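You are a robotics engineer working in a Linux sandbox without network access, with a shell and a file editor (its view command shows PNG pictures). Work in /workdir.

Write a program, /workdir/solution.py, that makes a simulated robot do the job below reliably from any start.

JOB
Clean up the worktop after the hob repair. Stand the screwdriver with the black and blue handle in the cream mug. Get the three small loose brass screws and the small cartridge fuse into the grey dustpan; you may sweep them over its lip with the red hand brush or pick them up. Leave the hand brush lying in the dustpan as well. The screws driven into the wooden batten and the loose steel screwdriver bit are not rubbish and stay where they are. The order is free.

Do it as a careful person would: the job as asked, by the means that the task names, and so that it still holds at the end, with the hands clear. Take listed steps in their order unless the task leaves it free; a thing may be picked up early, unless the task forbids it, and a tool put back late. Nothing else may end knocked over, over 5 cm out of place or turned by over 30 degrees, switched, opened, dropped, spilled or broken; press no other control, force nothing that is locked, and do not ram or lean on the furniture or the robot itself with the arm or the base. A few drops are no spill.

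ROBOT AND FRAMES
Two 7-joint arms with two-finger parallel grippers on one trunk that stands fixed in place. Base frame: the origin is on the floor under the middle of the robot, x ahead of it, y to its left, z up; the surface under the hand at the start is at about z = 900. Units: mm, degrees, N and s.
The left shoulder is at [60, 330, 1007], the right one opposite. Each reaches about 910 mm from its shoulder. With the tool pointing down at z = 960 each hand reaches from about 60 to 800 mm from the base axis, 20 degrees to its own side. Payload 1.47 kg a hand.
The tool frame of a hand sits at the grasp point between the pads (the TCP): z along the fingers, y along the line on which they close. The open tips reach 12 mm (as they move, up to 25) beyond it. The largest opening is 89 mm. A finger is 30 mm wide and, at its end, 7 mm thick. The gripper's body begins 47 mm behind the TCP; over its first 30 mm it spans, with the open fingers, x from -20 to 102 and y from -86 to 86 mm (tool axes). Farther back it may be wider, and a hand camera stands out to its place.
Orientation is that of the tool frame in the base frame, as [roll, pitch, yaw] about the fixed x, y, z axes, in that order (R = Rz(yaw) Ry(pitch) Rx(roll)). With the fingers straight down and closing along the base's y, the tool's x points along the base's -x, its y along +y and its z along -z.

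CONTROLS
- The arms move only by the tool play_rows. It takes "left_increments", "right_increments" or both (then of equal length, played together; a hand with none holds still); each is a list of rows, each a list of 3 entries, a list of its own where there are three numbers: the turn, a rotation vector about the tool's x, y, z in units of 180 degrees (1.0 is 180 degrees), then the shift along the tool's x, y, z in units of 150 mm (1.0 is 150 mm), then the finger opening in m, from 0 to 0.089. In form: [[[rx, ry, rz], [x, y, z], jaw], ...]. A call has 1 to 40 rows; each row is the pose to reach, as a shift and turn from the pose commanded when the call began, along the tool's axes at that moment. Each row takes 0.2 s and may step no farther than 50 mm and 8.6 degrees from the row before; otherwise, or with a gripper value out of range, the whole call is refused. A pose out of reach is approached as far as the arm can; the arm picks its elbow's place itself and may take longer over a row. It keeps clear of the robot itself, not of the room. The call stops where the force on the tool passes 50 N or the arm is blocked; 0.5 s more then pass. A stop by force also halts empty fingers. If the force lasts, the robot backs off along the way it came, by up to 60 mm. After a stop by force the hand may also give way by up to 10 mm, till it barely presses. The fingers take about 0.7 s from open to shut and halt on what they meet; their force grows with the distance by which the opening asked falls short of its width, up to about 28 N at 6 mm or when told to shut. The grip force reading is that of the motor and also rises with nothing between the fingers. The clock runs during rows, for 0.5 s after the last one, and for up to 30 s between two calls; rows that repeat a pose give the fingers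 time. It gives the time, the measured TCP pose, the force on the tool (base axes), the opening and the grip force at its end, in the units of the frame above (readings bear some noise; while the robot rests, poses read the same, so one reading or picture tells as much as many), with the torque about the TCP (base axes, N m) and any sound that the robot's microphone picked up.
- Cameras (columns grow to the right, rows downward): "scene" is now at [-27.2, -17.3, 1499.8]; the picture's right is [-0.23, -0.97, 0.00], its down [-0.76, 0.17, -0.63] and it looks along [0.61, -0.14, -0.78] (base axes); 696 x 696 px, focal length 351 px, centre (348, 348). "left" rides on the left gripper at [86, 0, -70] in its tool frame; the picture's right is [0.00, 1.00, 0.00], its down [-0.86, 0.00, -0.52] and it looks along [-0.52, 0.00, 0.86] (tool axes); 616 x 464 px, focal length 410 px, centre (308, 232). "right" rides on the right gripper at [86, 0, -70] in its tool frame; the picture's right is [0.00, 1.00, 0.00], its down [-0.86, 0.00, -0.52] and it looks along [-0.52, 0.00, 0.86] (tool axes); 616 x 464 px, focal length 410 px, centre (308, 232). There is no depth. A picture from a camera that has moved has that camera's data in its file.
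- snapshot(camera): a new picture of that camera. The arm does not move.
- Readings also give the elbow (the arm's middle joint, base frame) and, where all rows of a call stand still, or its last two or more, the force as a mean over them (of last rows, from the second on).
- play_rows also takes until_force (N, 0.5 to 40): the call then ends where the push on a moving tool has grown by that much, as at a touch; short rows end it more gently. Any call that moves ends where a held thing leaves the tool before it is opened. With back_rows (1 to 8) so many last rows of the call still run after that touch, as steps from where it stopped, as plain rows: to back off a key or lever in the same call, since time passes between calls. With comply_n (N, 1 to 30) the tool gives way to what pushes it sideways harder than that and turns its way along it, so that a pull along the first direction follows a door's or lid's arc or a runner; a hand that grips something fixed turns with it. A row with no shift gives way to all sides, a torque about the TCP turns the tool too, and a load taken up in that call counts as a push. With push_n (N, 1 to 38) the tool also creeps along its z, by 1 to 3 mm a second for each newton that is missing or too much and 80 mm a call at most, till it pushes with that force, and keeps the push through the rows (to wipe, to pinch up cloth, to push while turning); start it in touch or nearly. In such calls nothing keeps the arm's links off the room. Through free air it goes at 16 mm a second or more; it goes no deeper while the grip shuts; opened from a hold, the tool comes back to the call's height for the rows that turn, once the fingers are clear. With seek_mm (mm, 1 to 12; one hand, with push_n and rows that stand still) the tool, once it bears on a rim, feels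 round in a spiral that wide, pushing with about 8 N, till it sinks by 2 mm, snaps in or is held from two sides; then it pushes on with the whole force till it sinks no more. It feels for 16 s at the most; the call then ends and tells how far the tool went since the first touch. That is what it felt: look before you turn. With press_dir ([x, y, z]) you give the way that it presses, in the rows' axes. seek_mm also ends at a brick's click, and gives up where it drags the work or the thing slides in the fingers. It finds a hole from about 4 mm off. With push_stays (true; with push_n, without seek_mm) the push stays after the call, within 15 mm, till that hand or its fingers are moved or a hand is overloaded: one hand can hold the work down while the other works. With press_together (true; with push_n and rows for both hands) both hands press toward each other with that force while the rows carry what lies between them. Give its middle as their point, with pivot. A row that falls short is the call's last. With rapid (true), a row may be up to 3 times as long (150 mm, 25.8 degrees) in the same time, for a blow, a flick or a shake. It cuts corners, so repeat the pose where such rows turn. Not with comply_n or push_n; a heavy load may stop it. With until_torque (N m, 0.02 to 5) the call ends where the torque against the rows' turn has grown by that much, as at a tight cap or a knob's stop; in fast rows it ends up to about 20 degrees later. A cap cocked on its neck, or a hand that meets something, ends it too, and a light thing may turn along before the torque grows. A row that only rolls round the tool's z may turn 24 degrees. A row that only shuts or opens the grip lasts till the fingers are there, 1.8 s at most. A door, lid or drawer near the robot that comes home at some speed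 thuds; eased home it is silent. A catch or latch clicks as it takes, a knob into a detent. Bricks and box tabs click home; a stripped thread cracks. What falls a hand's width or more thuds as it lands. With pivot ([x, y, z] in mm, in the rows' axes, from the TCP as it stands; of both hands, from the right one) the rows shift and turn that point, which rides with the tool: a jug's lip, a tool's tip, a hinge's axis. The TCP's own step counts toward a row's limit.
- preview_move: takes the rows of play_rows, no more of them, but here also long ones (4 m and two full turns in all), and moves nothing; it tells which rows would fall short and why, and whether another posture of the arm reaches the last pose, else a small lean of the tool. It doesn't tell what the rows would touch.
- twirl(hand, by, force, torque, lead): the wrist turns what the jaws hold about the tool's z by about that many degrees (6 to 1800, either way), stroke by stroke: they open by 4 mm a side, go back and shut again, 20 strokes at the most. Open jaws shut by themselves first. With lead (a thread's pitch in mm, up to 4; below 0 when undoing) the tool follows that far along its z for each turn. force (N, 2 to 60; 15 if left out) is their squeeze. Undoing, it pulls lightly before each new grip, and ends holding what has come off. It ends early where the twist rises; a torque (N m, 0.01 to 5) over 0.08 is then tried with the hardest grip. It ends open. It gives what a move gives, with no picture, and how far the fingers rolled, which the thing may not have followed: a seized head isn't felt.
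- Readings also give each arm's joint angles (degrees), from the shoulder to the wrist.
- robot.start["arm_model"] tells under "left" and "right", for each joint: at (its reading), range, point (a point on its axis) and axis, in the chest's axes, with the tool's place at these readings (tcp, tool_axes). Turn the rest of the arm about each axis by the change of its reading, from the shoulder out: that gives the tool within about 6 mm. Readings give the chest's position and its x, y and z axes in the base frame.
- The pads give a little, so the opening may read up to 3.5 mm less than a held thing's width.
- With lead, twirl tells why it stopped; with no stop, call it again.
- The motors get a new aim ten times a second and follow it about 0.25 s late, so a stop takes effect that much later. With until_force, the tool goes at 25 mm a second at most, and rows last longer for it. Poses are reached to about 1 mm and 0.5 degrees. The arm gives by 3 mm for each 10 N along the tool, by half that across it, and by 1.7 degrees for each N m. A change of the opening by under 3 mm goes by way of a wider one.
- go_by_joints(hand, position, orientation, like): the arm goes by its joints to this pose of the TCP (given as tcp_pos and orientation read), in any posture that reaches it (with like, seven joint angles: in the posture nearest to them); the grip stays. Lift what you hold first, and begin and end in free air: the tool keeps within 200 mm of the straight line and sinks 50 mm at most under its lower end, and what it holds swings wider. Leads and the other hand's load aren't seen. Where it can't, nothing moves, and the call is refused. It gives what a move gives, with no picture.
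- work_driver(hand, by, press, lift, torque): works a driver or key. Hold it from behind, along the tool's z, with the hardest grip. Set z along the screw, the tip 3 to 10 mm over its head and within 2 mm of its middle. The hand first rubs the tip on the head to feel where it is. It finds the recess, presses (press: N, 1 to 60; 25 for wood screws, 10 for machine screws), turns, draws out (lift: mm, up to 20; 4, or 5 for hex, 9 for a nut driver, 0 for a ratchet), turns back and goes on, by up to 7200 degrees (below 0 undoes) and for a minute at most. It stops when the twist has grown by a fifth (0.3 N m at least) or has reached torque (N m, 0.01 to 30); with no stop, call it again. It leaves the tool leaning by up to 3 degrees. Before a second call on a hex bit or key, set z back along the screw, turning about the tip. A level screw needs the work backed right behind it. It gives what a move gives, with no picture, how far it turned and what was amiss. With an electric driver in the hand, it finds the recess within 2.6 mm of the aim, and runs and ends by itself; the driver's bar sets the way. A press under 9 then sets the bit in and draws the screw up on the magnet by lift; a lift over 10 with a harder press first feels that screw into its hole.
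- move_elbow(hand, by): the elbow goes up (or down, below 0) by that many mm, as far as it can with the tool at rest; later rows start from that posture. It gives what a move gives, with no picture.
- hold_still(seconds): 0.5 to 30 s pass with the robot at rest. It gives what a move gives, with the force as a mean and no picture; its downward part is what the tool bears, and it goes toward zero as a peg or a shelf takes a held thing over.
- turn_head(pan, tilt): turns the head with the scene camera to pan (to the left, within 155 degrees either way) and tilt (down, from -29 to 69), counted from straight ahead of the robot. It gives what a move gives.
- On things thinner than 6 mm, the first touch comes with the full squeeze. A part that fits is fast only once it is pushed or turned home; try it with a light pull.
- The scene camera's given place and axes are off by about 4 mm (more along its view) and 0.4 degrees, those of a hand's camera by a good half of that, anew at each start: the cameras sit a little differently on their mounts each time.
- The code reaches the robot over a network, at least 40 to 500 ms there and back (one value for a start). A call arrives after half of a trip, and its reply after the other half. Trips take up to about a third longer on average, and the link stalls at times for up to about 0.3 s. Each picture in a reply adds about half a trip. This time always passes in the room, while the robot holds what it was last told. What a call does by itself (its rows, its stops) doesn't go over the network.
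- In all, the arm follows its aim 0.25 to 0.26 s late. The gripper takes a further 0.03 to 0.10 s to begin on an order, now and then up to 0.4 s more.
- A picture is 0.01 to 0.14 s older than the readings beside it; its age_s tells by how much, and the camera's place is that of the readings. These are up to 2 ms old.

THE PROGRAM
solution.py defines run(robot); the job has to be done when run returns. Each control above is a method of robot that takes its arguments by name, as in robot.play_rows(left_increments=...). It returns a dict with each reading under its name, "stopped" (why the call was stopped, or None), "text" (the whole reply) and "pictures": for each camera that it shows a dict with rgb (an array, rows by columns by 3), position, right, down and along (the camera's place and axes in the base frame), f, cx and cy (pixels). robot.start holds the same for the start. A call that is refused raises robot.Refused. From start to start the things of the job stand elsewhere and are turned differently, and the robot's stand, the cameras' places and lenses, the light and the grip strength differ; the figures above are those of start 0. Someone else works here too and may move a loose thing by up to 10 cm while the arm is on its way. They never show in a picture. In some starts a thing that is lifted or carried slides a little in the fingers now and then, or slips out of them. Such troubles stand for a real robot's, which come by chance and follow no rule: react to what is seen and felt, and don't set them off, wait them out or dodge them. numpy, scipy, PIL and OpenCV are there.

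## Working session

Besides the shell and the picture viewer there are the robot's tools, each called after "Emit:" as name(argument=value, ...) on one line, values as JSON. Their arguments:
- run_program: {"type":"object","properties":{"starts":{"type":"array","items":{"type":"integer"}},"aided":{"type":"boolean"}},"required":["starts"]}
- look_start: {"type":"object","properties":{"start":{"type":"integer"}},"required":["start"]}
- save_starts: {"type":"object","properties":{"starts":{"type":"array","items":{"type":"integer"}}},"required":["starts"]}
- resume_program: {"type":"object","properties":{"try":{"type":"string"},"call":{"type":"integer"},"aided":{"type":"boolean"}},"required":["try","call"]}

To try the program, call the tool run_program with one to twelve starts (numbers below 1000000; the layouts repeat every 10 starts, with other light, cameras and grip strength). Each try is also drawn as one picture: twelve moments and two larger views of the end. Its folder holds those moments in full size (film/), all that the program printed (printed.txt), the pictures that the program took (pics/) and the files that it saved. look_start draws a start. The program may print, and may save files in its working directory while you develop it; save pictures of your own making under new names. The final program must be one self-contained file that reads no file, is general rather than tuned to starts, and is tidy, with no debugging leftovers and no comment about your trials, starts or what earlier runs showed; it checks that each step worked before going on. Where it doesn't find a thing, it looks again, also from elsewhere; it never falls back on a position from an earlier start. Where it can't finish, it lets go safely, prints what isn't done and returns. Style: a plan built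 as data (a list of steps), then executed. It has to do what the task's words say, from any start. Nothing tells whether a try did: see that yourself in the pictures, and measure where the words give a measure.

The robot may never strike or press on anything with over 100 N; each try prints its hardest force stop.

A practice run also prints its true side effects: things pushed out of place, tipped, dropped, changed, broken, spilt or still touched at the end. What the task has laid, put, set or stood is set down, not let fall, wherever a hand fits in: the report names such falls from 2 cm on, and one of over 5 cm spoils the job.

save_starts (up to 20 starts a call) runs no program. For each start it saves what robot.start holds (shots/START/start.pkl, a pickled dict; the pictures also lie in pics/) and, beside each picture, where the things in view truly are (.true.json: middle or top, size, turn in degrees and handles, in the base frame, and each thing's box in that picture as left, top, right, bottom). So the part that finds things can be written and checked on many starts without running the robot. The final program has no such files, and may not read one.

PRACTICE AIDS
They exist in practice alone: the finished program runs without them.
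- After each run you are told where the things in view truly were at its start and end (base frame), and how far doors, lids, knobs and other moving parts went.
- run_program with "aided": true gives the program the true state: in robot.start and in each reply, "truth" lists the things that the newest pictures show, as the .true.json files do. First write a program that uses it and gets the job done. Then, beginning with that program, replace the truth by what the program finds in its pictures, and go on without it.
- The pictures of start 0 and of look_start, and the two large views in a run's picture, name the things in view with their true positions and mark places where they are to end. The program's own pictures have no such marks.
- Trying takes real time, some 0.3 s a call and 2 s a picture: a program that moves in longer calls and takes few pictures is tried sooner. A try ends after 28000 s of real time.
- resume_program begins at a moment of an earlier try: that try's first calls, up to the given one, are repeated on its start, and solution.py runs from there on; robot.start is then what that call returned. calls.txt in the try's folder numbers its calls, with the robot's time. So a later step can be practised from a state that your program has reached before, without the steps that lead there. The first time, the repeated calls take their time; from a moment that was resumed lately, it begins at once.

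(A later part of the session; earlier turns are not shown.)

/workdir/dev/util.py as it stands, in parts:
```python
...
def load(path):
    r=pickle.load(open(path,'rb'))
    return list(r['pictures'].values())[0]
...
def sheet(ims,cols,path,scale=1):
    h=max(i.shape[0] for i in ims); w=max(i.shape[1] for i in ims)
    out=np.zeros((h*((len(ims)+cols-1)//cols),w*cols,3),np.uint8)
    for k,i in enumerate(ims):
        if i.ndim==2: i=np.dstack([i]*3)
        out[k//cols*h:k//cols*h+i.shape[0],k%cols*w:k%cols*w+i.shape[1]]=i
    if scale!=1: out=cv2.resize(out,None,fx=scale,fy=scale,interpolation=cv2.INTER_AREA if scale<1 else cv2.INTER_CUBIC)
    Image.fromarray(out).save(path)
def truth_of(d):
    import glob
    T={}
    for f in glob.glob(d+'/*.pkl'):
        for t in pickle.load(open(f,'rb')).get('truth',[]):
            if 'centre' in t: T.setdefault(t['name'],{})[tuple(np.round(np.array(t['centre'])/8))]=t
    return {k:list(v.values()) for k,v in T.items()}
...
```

```bash
cd /workdir; sed -n '41,200p' runs/004_start0/solution.py; cut -c1-230 runs/004_start0/printed.txt | tail -42
```

```text
def tr(r, name):
    return [t for t in r["truth"] if t["name"] == name and "centre" in t]
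def info(b, h, tag):
    r = b.last
    print("  ", tag, "w", r[h + "_gripper_width"], "gf", r[h + "_gripper_force"], "F", r[h + "_ft_force"], "T", r[h+"_wrist_torque"], r["stopped"], [l for l in r["text"].split("\n") if "sound" in l or "heard" in l])
def grip(b, h, w):
    b.jaw[h] = w
    b.last = b.r.play_rows(**{h + "_increments": [[[0,0,0],[0,0,0], w/1000]]})
    info(b, h, f"grip {w}")
def run(robot):
    b = B(robot)
    print(robot.preview_move(right_increments=[[[0,0,0],[0,0,.5],.05],[[0,0,0],[-5,0,.5],.05]]))
    b.go("left", [380, 400, 1250], 0)
    b.go("right", [400, -200, 1250], 0)
    h = "right"
    for k, (p, yaw, dest) in enumerate([((507, -140), 0, (500, -430)), ((505, -60), 0, (500, -390)), ((444, -106), 130, (470, -430)), ((425, -20), 90, (470, -390))]):
        b.go(h, [*p, 1030], yaw, jaw=26)
        b.snap(h, f"hover{k}")
        b.go(h, [*p, 935], yaw)
        b.snap(h, f"low{k}")
        b.go(h, [*p, 918], yaw, step=1.5, until_force=3); info(b, h, "touch")
        if k == 0: print(b.last["text"])
        grip(b, h, 0)
        b.go(h, [*p, 942], yaw); info(b, h, "lift")
        r = b.snap(h, f"held{k}")
        print([(t["name"], t["centre"], t["yaw"], t["tilt"]) for t in tr(r, "case screw") + tr(r, "13 amp fuse")])
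        b.go(h, [*dest, 942], yaw); info(b, h, "carry")
        b.go(h, [*dest, 918], yaw, step=1.5, until_force=3); info(b, h, "touch")
        grip(b, h, 22)
        b.go(h, [*dest, 1030], yaw)
        r = b.snap(h, f"put{k}")
        print([(t["name"], t["centre"], t["yaw"], t["tilt"]) for t in tr(r, "case screw") + tr(r, "13 amp fuse")])
    b.go(h, [340, 0, 1060], 90, jaw=62)
    b.snap(h, "brushhover")
    b.go(h, [340, 0, 965], 90)
    b.snap(h, "brushlow")
    grip(b, h, 0)
    b.go(h, [340, 0, 985], 90); info(b, h, "lift")
    r = b.snap(h, "brushheld"); print(tr(r, "hand brush"))
    b.go(h, [400, -180, 985], 0)
    b.go(h, [410, -380, 985], 0); info(b, h, "carry")
    b.go(h, [410, -380, 955], 0, step=1.5, until_force=3); info(b, h, "touch")
    grip(b, h, 62)
    b.go(h, [410, -380, 1100], 0)
    r = b.view(h, [440, -380], 380, 0, "brushpan", jaw=89); print(tr(r, "hand brush"))
    h = "left"
    ax = np.array([np.cos(np.radians(18)), np.sin(np.radians(18)), 0])
    g = np.array([622, 303, 915]) - 40 * ax
    L = 20
    R = rot(18, L)
    tcp = g - 12 * R[:, 2]; tcp[2] = 900 + 2 + 22 * np.cos(np.radians(L)) + 15 * np.sin(np.radians(L))
    b.go(h, tcp - 100 * R[:, 2], 18, L, jaw=54)
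    b.snap(h, "drvhover")
    b.go(h, tcp - 15 * R[:, 2], 18, L)
    b.go(h, tcp, 18, L, step=2, until_force=4); info(b, h, "down")
    b.snap(h, "drvlow")
    grip(b, h, 0)
    p0, R0 = b.pose(h)
    tip = R0.T @ (np.array([716.5, 335, 912]) - p0)
    print("tip in tool", tip)
    b.go(h, tcp + [0, 0, 60], 18, L); info(b, h, "lift")
    r = b.snap(h, "drvheld"); print(tr(r, "bit screwdriver"))
    mug = np.array([503, 93, 907.])
    b.go(h, [560, 200, 1130], 50, -10)
    R = rot(90, L - 90 + 8)
    b.go(h, mug + [0, 0, 105] - R @ tip, 90, L - 90 + 8); info(b, h, "above")
    r = b.snap(h, "drvabove"); print(tr(r, "bit screwdriver"))
    b.snap("scene", "drvabove_scene")
    b.go(h, mug + [0, 0, 15] - R @ tip, 90, L - 90 + 8, step=15); info(b, h, "in")
    b.go(h, mug + [0, 0, -10] - R @ tip, 90, L - 90 + 8, step=1.5, until_force=2); info(b, h, "touch")
    p0, R0 = b.pose(h)
    t = p0 + R0 @ tip
    print("tip", t)
    R = rot(90, L - 90 + 14)
    b.go(h, t + [0, 0, .5] - R @ tip, 90, L - 90 + 14, step=1.5, until_force=2); info(b, h, "lean")
    r = b.snap(h, "drvin"); print(tr(r, "bit screwdriver"))
    grip(b, h, 54)
    r = b.snap(h, "drvrel"); print(tr(r, "bit screwdriver"))
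    p0, R0 = b.pose(h)
    b.go(h, p0 - 90 * R0[:, 2], 90, L - 90 + 14)
    r = b.snap(h, "drvback"); print(tr(r, "bit screwdriver"))
    b.go(h, [450, 300, 1250], 0)
    r = b.view(h, [500, 100], 420, 0, "drvtop", jaw=89); print(tr(r, "bit screwdriver"), tr(r, "cross bit"))
    b.go(h, [450, 400, 1250], 0)
    r = b.snap("scene", "end"); print(tr(r, "bit screwdriver"))
go right [340.   0. 985.] 90 0.0 -> [339.5, -1.3, 983.5] [180.0, 0.1, 89.8] [29.1, -8.2, 19.6, 122.7, 3.0, 65.2, -42.6] None [] 82.3
   lift w 35.9 gf 27.6 F [0.4, -0.5, -1.5] T [0.0, -0.02, 0.01] None []
[{'name': 'hand brush', 'centre': [340.0, 38.0, 957.0], 'size': [284.0, 36.0, 78.0], 'yaw': -90.0, 'tilt': 0, 'foot_top_z': [918.0, 996.0], 'handles': [[340.0, 123.0, 981.0]]}]
go right [ 400. -180.  985.] 0 0.0 -> [401.0, -180.3, 983.5] [-179.5, 0.0, 0.3] [9.5, -20.0, 12.6, 133.8, 5.2, 65.7, 18.9] None [] 85.4
go right [ 410. -380.  985.] 0 0.0 -> [411.1, -380.6, 986.4] [179.9, 0.4, -0.1] [-1.4, -22.9, -5.9, 136.0, -2.7, 67.2, -5.7] None [] 87.0
   carry w 35.9 gf 27.5 F [-0.3, 0.2, -0.6] T [0.06, 0.13, -0.05] None []
go right [ 410. -380.  955.] 0 0.0 -> [411.5, -379.6, 983.0] [179.8, 0.1, 0.0] [-1.4, -23.0, -5.8, 136.7, -2.7, 66.3, -5.6] stopped in row 5 (right hand): the force on the tool changed by as much as was asked; the commanded pose n
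   touch w 35.9 gf 28.5 F [-0.4, 0.7, -0.2] T [0.07, 0.19, -0.02] stopped in row 5 (right hand): the force on the tool changed by as much as was asked; the commanded pose now lies on the row's line, as far along as the tool got []
   grip 62 w 62.4 gf 0.1 F [0.2, -0.2, 0.3] T [-0.02, 0.01, -0.04] None []
go right [ 410. -380. 1100.] 0 0.0 -> [408.4, -381.4, 1102.3] [-179.9, -0.4, 0.0] [-1.3, -24.5, -5.5, 118.4, -2.1, 85.6, -6.2] None [] 91.1
go right [ 402.33627738 -380.         1175.70501451] 0 31 -> [401.9, -378.9, 1174.8] [-179.9, -30.8, -0.1] [-1.6, -47.7, -5.9, 132.8, -0.9, 64.2, -6.5] None [] 92.5
[{'name': 'hand brush', 'centre': [464.0, -240.0, 917.0], 'size': [284.0, 36.0, 78.0], 'yaw': -180.0, 'tilt': 83, 'foot_top_z': [894.0, 940.0], 'handles': [[548.0, -264.0, 920.0]]}]
go left [ 547.52632491  278.80203611 1021.77280189] 18 20 -> [548.8, 281.2, 1023.2] [-179.9, -20.0, 18.1] [-1.4, -10.4, 9.8, 124.8, -9.6, 47.9, 31.9] None [] 94.8
go left [575.17516623 287.78568923 941.89892912] 18 20 -> [573.3, 285.4, 940.5] [180.0, -20.2, 18.1] [-2.6, -0.6, 9.8, 128.6, -14.9, 34.6, 36.3] None [] 96.0
go left [580.05437352 289.37103978 927.80353981] 18 20 -> [580.2, 290.0, 927.6] [180.0, -20.1, 18.0] [-2.9, 1.6, 9.3, 128.2, -15.9, 32.7, 36.5] None [] 98.2
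   down w 54.0 gf 0.1 F [-1.0, 0.6, -0.4] T [0.01, -0.03, -0.01] None []
   grip 0 w 31.8 gf 27.5 F [-0.6, -0.2, 1.4] T [0.07, -0.13, 0.02] None []
tip in tool [128.47039978  -1.55267252  64.73898043]
go left [580.05437352 289.37103978 987.80353981] 18 20 -> [580.8, 290.5, 988.5] [-179.6, -19.6, 18.0] [-2.6, -2.6, 9.6, 122.2, -11.9, 43.3, 32.6] None [] 100.4
   lift w 31.8 gf 27.6 F [0.6, 0.7, -2.3] T [-0.07, 0.04, -0.04] None []
[{'name': 'bit screwdriver', 'centre': [623.0, 304.0, 974.0], 'size': [33.0, 33.0, 166.0], 'yaw': 107.0, 'tilt': 92, 'foot_top_z': [950.0, 998.0]}]
go left [ 560.  200. 1130.] 50 -10 -> [558.6, 197.0, 1127.5] [179.8, 9.9, 49.9] [1.0, 14.2, 12.1, 72.6, 6.0, 97.8, 63.3] None [] 102.3
go left [ 504.55267252   89.84792758 1155.82574056] 90 -62 -> [502.4, 91.0, 1157.6] [180.0, 62.2, 90.0] [-6.5, -6.7, 10.1, 112.1, 64.9, 80.0, 77.6] None [] 104.7
   above w 31.8 gf 27.7 F [-0.4, -0.4, -0.6] T [-0.02, -0.02, -0.04] None []
[{'name': 'bit screwdriver', 'centre': [503.0, 83.0, 1112.0], 'size': [33.0, 33.0, 166.0], 'yaw': 165.0, 'tilt': 174, 'foot_top_z': [1028.0, 1197.0]}]
go left [ 504.55267252   89.84792758 1065.82574056] 90 -62 -> [506.9, 91.9, 1066.0] [179.8, 62.1, 89.8] [-5.6, -2.4, 10.6, 120.6, 67.3, 73.4, 66.3] None [] 106.9
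   in w 31.8 gf 28.1 F [0.8, 0.1, -1.3] T [0.03, 0.0, 0.02] None []
go left [ 504.55267252   89.84792758 1040.82574056] 90 -62 -> [506.3, 89.6, 1051.8] [179.7, 62.1, 89.7] [-5.3, -1.6, 10.8, 121.8, 67.9, 72.2, 64.5] stopped in row 11 (left hand): the force on the tool changed by as much as was ask
   touch w 31.8 gf 28.0 F [0.4, 0.4, 1.0] T [0.02, 0.0, -0.03] stopped in row 11 (left hand): the force on the tool changed by as much as was asked; the commanded pose now lies on the row's line, as far along as the tool got []
tip [505.10149261  92.50095908 907.9655882 ]
go left [ 506.65416513   74.3322704  1051.17395502] 90 -56 -> [506.2, 80.5, 1051.3] [-179.8, 58.6, 90.1] [-4.2, -2.0, 12.0, 120.8, 65.0, 69.6, 68.1] stopped in row 7 (left hand): the force on the tool changed by as much as was ask
   lean w 31.8 gf 27.9 F [0.2, 0.0, 0.2] T [-0.06, 0.0, -0.04] stopped in row 7 (left hand): the force on the tool changed by as much as was asked; the commanded pose now lies on the row's line, as far along as the tool got []
[{'name': 'bit screwdriver', 'centre': [506.0, 75.0, 1005.0], 'size': [33.0, 33.0, 166.0], 'yaw': 165.0, 'tilt': 171, 'foot_top_z': [920.0, 1090.0]}]
   grip 54 w 53.7 gf 0.1 F [0.4, 0.9, 0.4] T [0.04, 0.02, 0.01] None []
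[{'name': 'bit screwdriver', 'centre': [510.0, 62.0, 997.0], 'size': [33.0, 33.0, 166.0], 'yaw': 158.0, 'tilt': 154, 'foot_top_z': [913.0, 1080.0]}]
go left [ 506.6030872   157.71969565 1098.1902241 ] 90 -56 -> [506.0, 160.3, 1100.6] [-179.7, 56.0, 90.6] [-9.4, -5.3, 5.9, 115.3, 57.3, 81.7, 71.5] None [] 114.2
[{'name': 'bit screwdriver', 'centre': [510.0, 62.0, 997.0], 'size': [33.0, 33.0, 166.0], 'yaw': 158.0, 'tilt': 154, 'foot_top_z': [913.0, 1080.0]}]
go left [ 450.  300. 1250.] 0 0.0 -> [450.9, 300.2, 1247.4] [-179.7, -0.1, -0.3] [-5.8, -6.3, 9.1, 76.1, 0.7, 109.9, 3.3] None [] 117.8
go left [ 462.33627738  100.         1215.70501451] 0 31 -> [462.2, 98.5, 1217.0] [179.6, -31.0, 0.4] [0.7, -23.0, 28.1, 106.5, -4.3, 66.6, 30.6] None [] 119.6
[{'name': 'bit screwdriver', 'centre': [510.0, 62.0, 997.0], 'size': [33.0, 33.0, 166.0], 'yaw': 158.0, 'tilt': 154, 'foot_top_z': [913.0, 1080.0]}] []
go left [ 450.  400. 1250.] 0 0.0 -> [451.9, 400.5, 1250.8] [180.0, 0.0, -0.3] [-7.6, -4.4, -2.4, 73.5, -0.2, 110.9, -10.3] None [] 122.6
[{'name': 'bit screwdriver', 'centre': [510.0, 62.0, 997.0], 'size': [33.0, 33.0, 166.0], 'yaw': 158.0, 'tilt': 154, 'foot_top_z': [913.0, 1080.0]}]
```

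View /workdir/runs/004_start0/film.png

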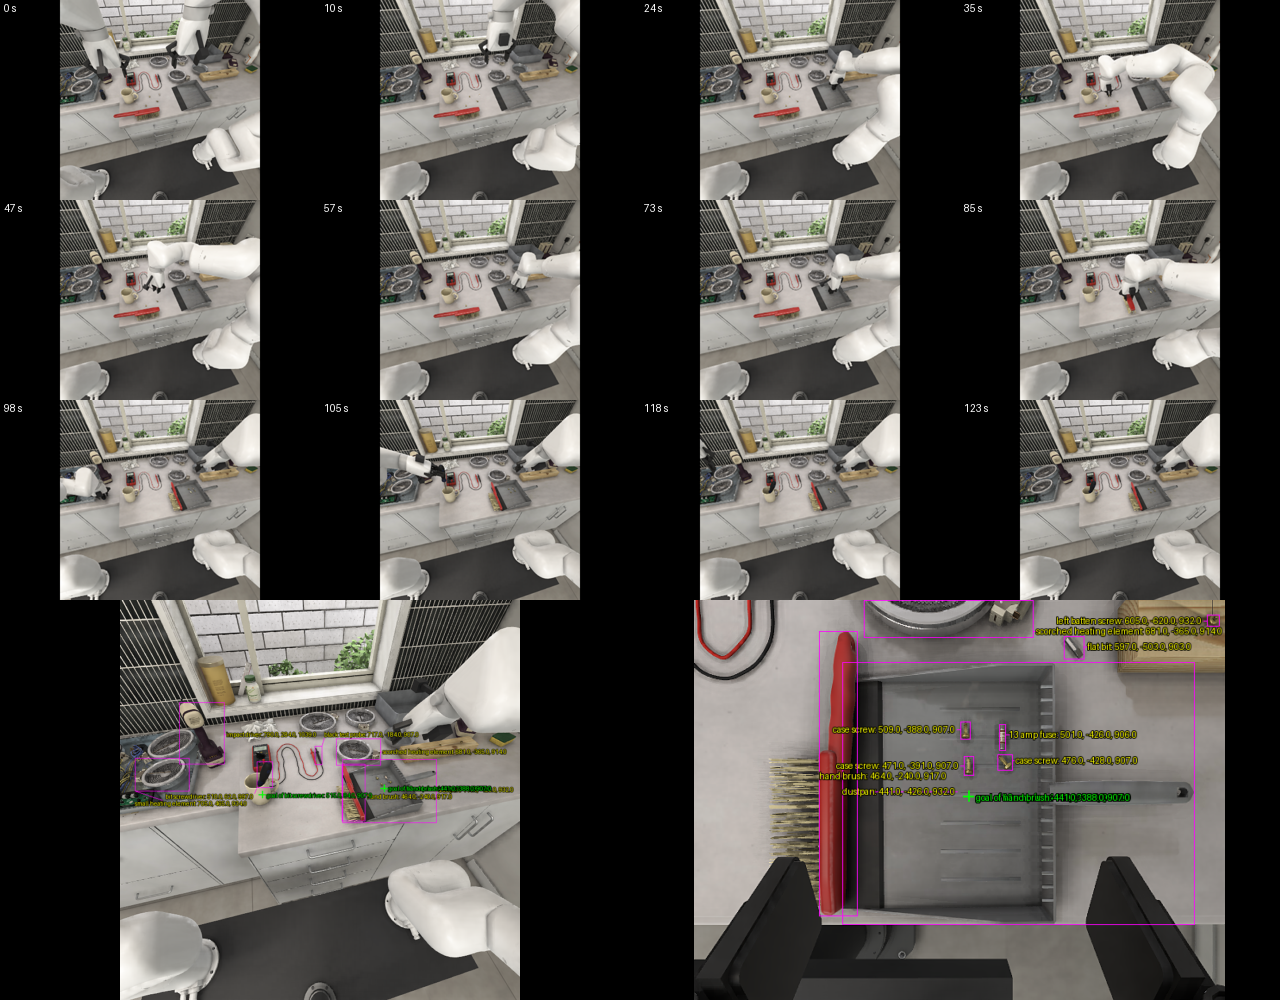

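```bash
cd /workdir; sed -n '41,200p' runs/005_start5/solution.py; cut -c1-260 runs/005_start5/printed.txt | head -12;  cut -c1-260 runs/005_start4/printed.txt | head -12; python3 -c "
import pickle,json
for i in range(0,40,1):
    s=pickle.load(open(f'shots/{i}/start.pkl','rb'))
    if i<14: print(i,s['left_tcp_pos'],s['left_orientation'],s['right_tcp_pos'],s['right_orientation'],s['chest position'],s['head pan, tilt'])
"
```

```text
def run(robot):
    b = B(robot)
    b.view("left", [500, 330], 430, 0, "s_left")
    drv = [t for t in robot.start["truth"] if t["name"] == "bit screwdriver"][0]["centre"]
    b.view("left", [drv[0] - 20, drv[1]], 300, 0, "c_drv")
    b.go("left", [350, 480, 1250], 0)
    b.view("right", [480, -30], 430, 0, "s_mid")
    f = [t for t in robot.start["truth"] if t["name"] == "13 amp fuse"][0]["centre"]
    b.view("right", [f[0] - 40, f[1] + 60], 300, 0, "c_small")
    b.go("right", [f[0], f[1], 1040], 30, jaw=26)
    b.snap("right", "h_fuse")
    b.snap("scene", "scene")
    b.view("right", [480, -420], 430, 0, "s_right", jaw=89)
    b.go("right", [f[0] + 90, f[1] - 363, 1040], 30, jaw=26)
    b.snap("right", "h_bit")
0 [379.5, 96.3, 1224.2] [180.0, 0.0, 180.0] [329.6, -211.1, 1269.9] [-180.0, 0.0, -180.0] [0.1, -0.1, 1007.1] [-13.0, 51.0]
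1 [364.4, 142.8, 1230.2] [-180.0, 0.0, -180.0] [366.9, -136.6, 1216.3] [180.0, 0.0, 180.0] [0.2, -0.2, 1006.9] [-12.6, 58.1]
2 [302.7, 104.6, 1254.3] [180.0, -0.1, 180.0] [363.1, -146.0, 1203.1] [180.0, 0.0, 180.0] [0.1, 0.1, 1007.1] [-10.9, 55.8]
3 [373.3, 118.2, 1223.9] [180.0, 0.0, -180.0] [304.3, -100.4, 1283.3] [180.0, 0.0, 180.0] [-0.1, -0.1, 1007.0] [-8.0, 51.3]
4 [309.7, 82.1, 1277.4] [180.0, 0.0, -180.0] [346.7, -182.0, 1239.4] [179.9, 0.1, 180.0] [0.1, -0.0, 1006.9] [-14.7, 49.0]
5 [313.6, 66.0, 1279.1] [180.0, 0.0, 180.0] [316.0, -231.2, 1244.5] [-180.0, 0.0, -180.0] [0.1, 0.0, 1007.0] [-16.0, 58.9]
6 [314.4, 61.7, 1255.4] [-180.0, 0.0, 180.0] [316.2, -230.7, 1252.0] [180.0, 0.0, 180.0] [0.3, -0.0, 1007.2] [-15.9, 49.8]
7 [379.5, 96.5, 1181.3] [180.0, 0.0, -180.0] [328.6, -213.0, 1241.7] [179.9, 0.0, -180.0] [0.0, -0.1, 1007.0] [-14.4, 52.6]
8 [471.8, 641.3, 1154.8] [180.0, 0.0, 180.0] [350.1, -175.3, 1182.1] [-179.9, 0.1, 180.0] [-0.0, 0.0, 1006.9] [-13.8, 58.3]
9 [356.5, 599.0, 1204.8] [180.0, 0.0, -180.0] [362.8, -147.6, 1189.2] [-180.0, 0.0, 180.0] [0.0, 0.0, 1007.2] [-10.4, 48.2]
10 [307.1, 91.0, 1276.7] [180.0, 0.0, 180.0] [340.1, -194.0, 1198.7] [180.0, 0.0, 180.0] [0.1, 0.2, 1007.3] [-14.6, 44.8]
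11 [376.6, 107.6, 1209.3] [-180.0, 0.0, -180.0] [355.2, -164.6, 1214.5] [-180.0, 0.0, -180.0] [0.1, 0.2, 1007.0] [-13.7, 56.8]
12 [351.0, 173.8, 1205.2] [180.0, 0.0, 180.0] [305.7, -96.0, 1269.7] [180.0, 0.0, -180.0] [-0.1, 0.2, 1007.1] [-9.4, 44.4]
13 [351.4, 604.7, 1192.8] [-180.0, 0.0, 180.0] [297.9, -117.6, 1270.2] [-180.0, 0.0, 180.0] [-0.1, 0.1, 1007.1] [-8.1, 48.7]
```

```bash
cd /workdir; ls runs/005_start5; cat runs/005_start5/calls.txt; wc runs/005_start5/printed.txt; python3 - <<'E'
import pickle,numpy as np
for s in (4,5,6):
    r=pickle.load(open(f'runs/005_start{s}/s_left.pkl','rb'))
    p=r['pictures']['left']; print(s,p['position'],p['along'],p['right'], r['text'][:200])
    st=pickle.load(open(f'shots/{s}/start.pkl','rb')); print(st['left_joint angles'],st['right_joint angles'])
for s in range(40):
    st=pickle.load(open(f'shots/{s}/start.pkl','rb')); print(s,st['left_joint angles'],st['right_joint angles'])
E
```

```text
c_drv.pkl
c_small.pkl
calls.txt
film
film.png
h_bit.pkl
h_fuse.pkl
pics
printed.txt
s_left.pkl
s_mid.pkl
s_right.pkl
scene.pkl
solution.py
1 5.5 s play_rows
2 5.9 s snapshot
3 8.5 s play_rows
4 8.9 s snapshot
5 11.9 s play_rows
6 17.6 s play_rows
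7 18.0 s snapshot
8 20.0 s play_rows
9 20.3 s snapshot
10 22.6 s play_rows
11 23.0 s snapshot
12 23.5 s snapshot
13 26.2 s play_rows
14 26.5 s snapshot
15 29.9 s play_rows
16 30.3 s snapshot
0 0 0 runs/005_start5/printed.txt
4 [ 497.2  329.7 1330.6] [-5.0e-04 -1.5e-03 -1.0e+00] [-0.0016 -1.      0.0015] taken
[39.0, -9.9, 4.6, 73.9, 0.9, 115.9, -136.1] [71.8, -24.5, -28.2, 90.5, -12.2, 110.8, -138.7]
5 [ 500.7  329.3 1330. ] [-2.3e-03 -7.0e-04 -1.0e+00] [ 3.3e-03 -1.0e+00  7.0e-04] taken
[38.2, -6.8, 6.8, 70.3, 0.9, 116.4, -134.7] [68.5, -33.2, -24.6, 94.9, -14.6, 115.0, -138.8]
6 [ 499.4  330.5 1328.5] [-0.0056  0.0024 -1.    ] [-0.0014 -1.     -0.0024] taken
[43.9, -9.5, 2.1, 78.1, 0.4, 111.4, -133.9] [68.6, -32.1, -24.8, 92.8, -14.3, 116.1, -139.2]
0 [36.6, -8.1, -0.4, 82.5, -0.1, 105.6, -143.8] [83.9, -29.2, -32.7, 84.6, -17.6, 119.4, -134.2]
1 [48.1, -15.3, -12.4, 88.0, -3.4, 106.9, -144.9] [62.9, -16.9, -22.9, 90.7, -6.7, 104.8, -140.9]
2 [41.0, -16.8, 1.3, 85.1, 0.5, 111.7, -137.6] [65.6, -20.3, -24.7, 95.5, -8.6, 103.0, -139.7]
3 [45.1, -11.7, -8.9, 86.1, -1.9, 105.5, -144.2] [39.4, -12.1, 2.9, 74.9, 0.6, 117.2, -137.4]
4 [39.0, -9.9, 4.6, 73.9, 0.9, 115.9, -136.1] [71.8, -24.5, -28.2, 90.5, -12.2, 110.8, -138.7]
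5 [38.2, -6.8, 6.8, 70.3, 0.9, 116.4, -134.7] [68.5, -33.2, -24.6, 94.9, -14.6, 115.0, -138.8]
6 [43.9, -9.5, 2.1, 78.1, 0.4, 111.4, -133.9] [68.6, -32.1, -24.8, 92.8, -14.3, 116.1, -139.2]
7 [43.7, -12.0, -6.3, 94.0, -1.3, 97.9, -142.6] [74.8, -31.3, -28.3, 93.5, -15.6, 113.9, -136.4]
8 [-27.4, 11.6, -11.8, 71.8, 2.4, 96.8, 141.4] [68.0, -28.4, -26.1, 104.2, -12.4, 101.4, -137.8]
9 [-33.4, -9.2, -7.6, 87.0, -1.2, 102.0, 138.9] [65.3, -21.8, -24.5, 99.1, -9.0, 100.8, -139.3]
10 [39.7, -11.5, 3.3, 75.6, 0.7, 115.8, -136.7] [68.3, -30.7, -25.9, 102.5, -13.4, 105.2, -137.9]
11 [45.4, -11.5, -8.5, 88.5, -1.7, 102.8, -143.3] [68.2, -23.1, -26.3, 95.0, -10.5, 105.8, -139.2]
12 [58.5, -24.2, -20.3, 98.6, -8.4, 104.1, -142.2] [38.9, -13.4, 3.5, 78.9, 0.9, 114.4, -137.3]
13 [-31.5, -10.3, -10.0, 90.2, -1.8, 99.9, 138.3] [44.3, -16.9, -1.7, 82.0, -0.6, 114.9, -137.6]
14 [69.7, -24.0, -27.3, 99.4, -11.0, 102.1, -137.9] [67.9, -27.3, -26.1, 102.2, -11.9, 102.4, -138.2]
15 [-70.4, -15.1, 30.1, 99.2, 7.5, 93.8, 139.4] [73.9, -27.8, -27.9, 83.7, -14.7, 120.3, -138.8]
16 [43.9, -8.7, 1.4, 73.5, 0.2, 115.2, -134.7] [69.4, -28.8, -25.8, 89.6, -13.5, 116.0, -139.6]
17 [32.6, -7.9, 3.5, 83.3, 0.5, 104.6, -143.8] [68.2, -30.8, -25.9, 103.1, -13.4, 104.7, -137.9]
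18 [47.4, -12.3, -9.9, 91.5, -2.1, 100.7, -142.7] [65.5, -20.6, -24.7, 93.4, -8.8, 105.3, -140.2]
19 [50.4, -19.1, -6.6, 81.8, -2.4, 117.2, -137.0] [67.3, -21.5, -25.9, 92.0, -9.7, 107.3, -139.9]
20 [-28.8, 11.6, -11.2, 71.8, 2.2, 96.8, 140.5] [68.4, -24.3, -26.4, 95.1, -11.0, 106.7, -139.1]
21 [32.5, -7.7, 2.6, 79.5, 0.4, 108.1, -144.8] [94.0, -35.1, -51.4, 95.7, -27.9, 106.0, -140.0]
22 [43.6, -17.1, -1.3, 82.4, -0.4, 114.7, -137.8] [65.9, -23.9, -24.9, 101.4, -10.0, 100.4, -138.9]
23 [73.0, -24.1, -28.9, 87.9, -12.5, 113.0, -138.7] [55.0, -16.1, -16.4, 96.9, -4.5, 98.5, -141.5]
24 [-27.6, 11.6, -12.9, 71.8, 2.6, 96.8, 140.1] [72.5, -19.6, -29.7, 84.0, -10.4, 112.8, -139.8]
25 [32.7, -8.6, 3.3, 84.7, 0.5, 103.9, -144.0] [70.0, -22.6, -27.5, 86.2, -11.2, 113.6, -140.2]
26 [43.2, -15.7, 3.8, 102.2, 1.0, 93.5, -133.0] [68.3, -30.3, -25.9, 102.5, -13.2, 104.8, -138.0]
27 [-45.4, -10.2, 6.6, 90.3, 1.2, 99.8, 141.4] [64.3, -26.0, -23.8, 102.3, -10.6, 101.5, -139.4]
28 [44.0, -16.4, -1.5, 81.0, -0.5, 115.4, -137.7] [65.8, -23.6, -24.8, 98.7, -9.9, 102.7, -139.4]
29 [-34.5, -10.4, -6.6, 90.9, -1.2, 99.4, 138.9] [65.9, -23.0, -24.9, 102.1, -9.6, 98.8, -138.7]
30 [47.9, -12.6, -9.7, 95.2, -2.1, 97.2, -141.9] [65.7, -22.9, -24.8, 97.7, -9.6, 103.1, -139.5]
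31 [39.4, -13.6, 4.3, 83.7, 1.1, 109.8, -136.1] [68.0, -33.2, -25.7, 106.0, -14.2, 104.2, -137.5]
32 [38.5, -16.4, 1.8, 79.0, 0.6, 117.3, -139.5] [64.7, -17.4, -24.6, 86.4, -7.6, 109.2, -141.5]
33 [75.9, -24.2, -30.6, 86.3, -13.3, 114.3, -138.0] [65.6, -21.8, -24.8, 94.8, -9.3, 105.0, -140.0]
34 [41.8, -14.4, 0.3, 77.5, 0.1, 116.9, -137.9] [68.2, -25.9, -26.2, 98.4, -11.5, 104.9, -138.7]
35 [-37.1, -10.5, 3.0, 91.5, 0.5, 99.0, 145.9] [68.8, -25.4, -26.5, 95.0, -11.6, 107.6, -139.0]
36 [31.8, -7.2, 5.2, 84.5, 0.7, 102.7, -142.9] [68.4, -36.9, -24.4, 100.9, -15.6, 112.7, -137.7]
37 [52.2, -12.4, -13.8, 91.0, -3.0, 101.0, -141.9] [93.0, -39.0, -47.7, 95.1, -29.8, 110.7, -138.9]
38 [46.5, -17.5, -3.5, 81.8, -1.2, 115.6, -137.4] [65.4, -34.8, -24.3, 107.8, -14.0, 104.1, -138.4]
39 [47.4, -13.7, -11.7, 85.8, -2.9, 107.6, -144.9] [72.3, -21.8, -29.1, 86.2, -11.3, 112.7, -139.4]
```

```bash
cd /workdir; python3 - <<'E'
import pickle,numpy as np,glob,json,sys
sys.path.insert(0,'dev')
from util import *
for s in (1,2,3,4,5,6,7,8,9,10,11,13):
    o=[]
    for n in ('s_left','c_drv'):
        r=pickle.load(open(f'runs/005_start{s}/{n}.pkl','rb'))
        p=r['pictures']['left']; o.append(np.round(p['position']))
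    T=truth_of(f'runs/005_start{s}')
    print(s,o,[t['centre'] for t in T['bit screwdriver']],{k:len(v) for k,v in T.items() if len(v)>1 and k!='case screw'},len(T['case screw']))
E
```

```text
1 [array([ 500.,  331., 1331.]), array([ 602.,  300., 1198.])] [[622.0, 303.0, 914.0]] {} 3
2 [array([ 500.,  330., 1330.]), array([ 552.,  353., 1200.])] [[572.0, 353.0, 914.0]] {} 3
3 [array([ 499.,  330., 1331.]), array([ 650.,  352., 1200.])] [[672.0, 353.0, 914.0]] {} 3
4 [array([ 497.,  330., 1331.]), array([ 601.,  304., 1200.])] [[622.0, 303.0, 914.0]] {} 3
5 [array([ 501.,  329., 1330.]), array([ 651.,  254., 1200.])] [[672.0, 253.0, 914.0]] {} 3
6 [array([ 499.,  330., 1328.]), array([ 601.,  254., 1200.])] [[622.0, 253.0, 914.0]] {} 3
7 [array([ 499.,  330., 1329.]), array([ 603.,  304., 1199.])] [[622.0, 303.0, 914.0]] {} 3
8 [array([ 499.,  328., 1330.]), array([ 603.,  305., 1200.])] [[622.0, 303.0, 914.0]] {} 3
9 [array([ 499.,  331., 1330.]), array([ 652.,  354., 1200.])] [[672.0, 353.0, 914.0]] {} 3
10 [array([ 501.,  330., 1330.]), array([ 600.,  302., 1199.])] [[622.0, 303.0, 914.0]] {} 3
11 [array([ 500.,  329., 1330.]), array([ 603.,  303., 1199.])] [[622.0, 303.0, 914.0]] {} 3
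13 [array([ 499.,  330., 1330.]), array([ 651.,  352., 1200.])] [[672.0, 353.0, 914.0]] {} 3
```

```bash
cd /workdir; df -h . | tail -1; ls runs/004_start0/pics | head -8; cat runs/004_start0/pics/$(ls runs/004_start0/pics | grep json | head -1); echo; head -c 1500 runs/004_start0/printed.txt; python3 - <<'E'
import sys; sys.path.insert(0,'dev')
from util import *
ims=[load(f'runs/004_start0/{n}.pkl')['rgb'] for n in ('hover2','put3','brushhover','drvhover','drvheld','drvin')]
sheet(ims,3,'dev/v.png',.7)
E
```

```text
/dev/vda        252G  1.8G   80G   3% /
000_left.json
000_left.png
000_right.json
000_right.png
000_scene.json
000_scene.png
007_right.json
007_right.png
{"position": [293.9, 95.8, 1294.6], "right": [-0.0001, 1.0, -0.0001], "down": [0.8569, 0.0002, 0.5154], "along": [0.5154, -0.0001, -0.8569], "f": 410.0, "cx": 308.0, "cy": 232.0, "age_s": 0.04}
{'stopped': None, 'text': 'right hand would fall short: row 2 (row 2: the arm is stretched; short by 474.0 mm and 0.0 degrees; no clear posture reaches the last pose from here)', 'right hand would fall short': 'row 2 (row 2: the arm is stretched; short by 474.0 mm and 0.0 degrees; no clear posture reaches the last pose from here)', 'truth': [{'name': 'bit screwdriver', 'centre': [622.0, 303.0, 914.0], 'size': [33.0, 33.0, 166.0], 'yaw': 108.0, 'tilt': 92, 'foot_top_z': [891.0, 938.0]}, {'name': 'mug', 'top': [503.0, 93.0, 907.0], 'size': [51.0, 51.0], 'yaw': -109.0}, {'name': 'case screw', 'centre': [444.0, -106.0, 904.0], 'size': [10.0, 10.0, 17.0], 'yaw': -50.0, 'tilt': 78, 'foot_top_z': [897.0, 910.0]}, {'name': 'dustpan', 'centre': [440.0, -428.0, 932.0], 'size': [343.0, 245.0, 64.0], 'yaw': 90.0, 'tilt': 0, 'foot_top_z': [900.0, 964.0], 'handles': [[440.0, -547.0, 949.0]]}, {'name': 'case screw', 'centre': [505.0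, -60.0, 904.0], 'size': [10.0, 10.0, 17.0], 'yaw': -90.0, 'tilt': 78, 'foot_top_z': [897.0, 910.0]}, {'name': 'case screw', 'centre': [425.0, -20.0, 904.0], 'size': [10.0, 10.0, 17.0], 'yaw': -90.0, 'tilt': 78, 'foot_top_z': [897.0, 910.0]}, {'name': '13 amp fuse', 'centre': [507.0, -140.0, 903.0], 'size': [6.0, 6.0, 25.0], 'yaw': -90.0, 'tilt': 90, 'foot_top_z': [899.0, 907.0]}, {'name': 'hand brush', 'centre': [340.0, 41.0, 939.0], 'size': [284.0, 36.0, 78.0], 'yaw': -90.0, 'tilt': 0, 'foot_top_z': [900.0, 978.0], 'handles': [[340.0, 126.0, 963.0]]}, {'name': 
```

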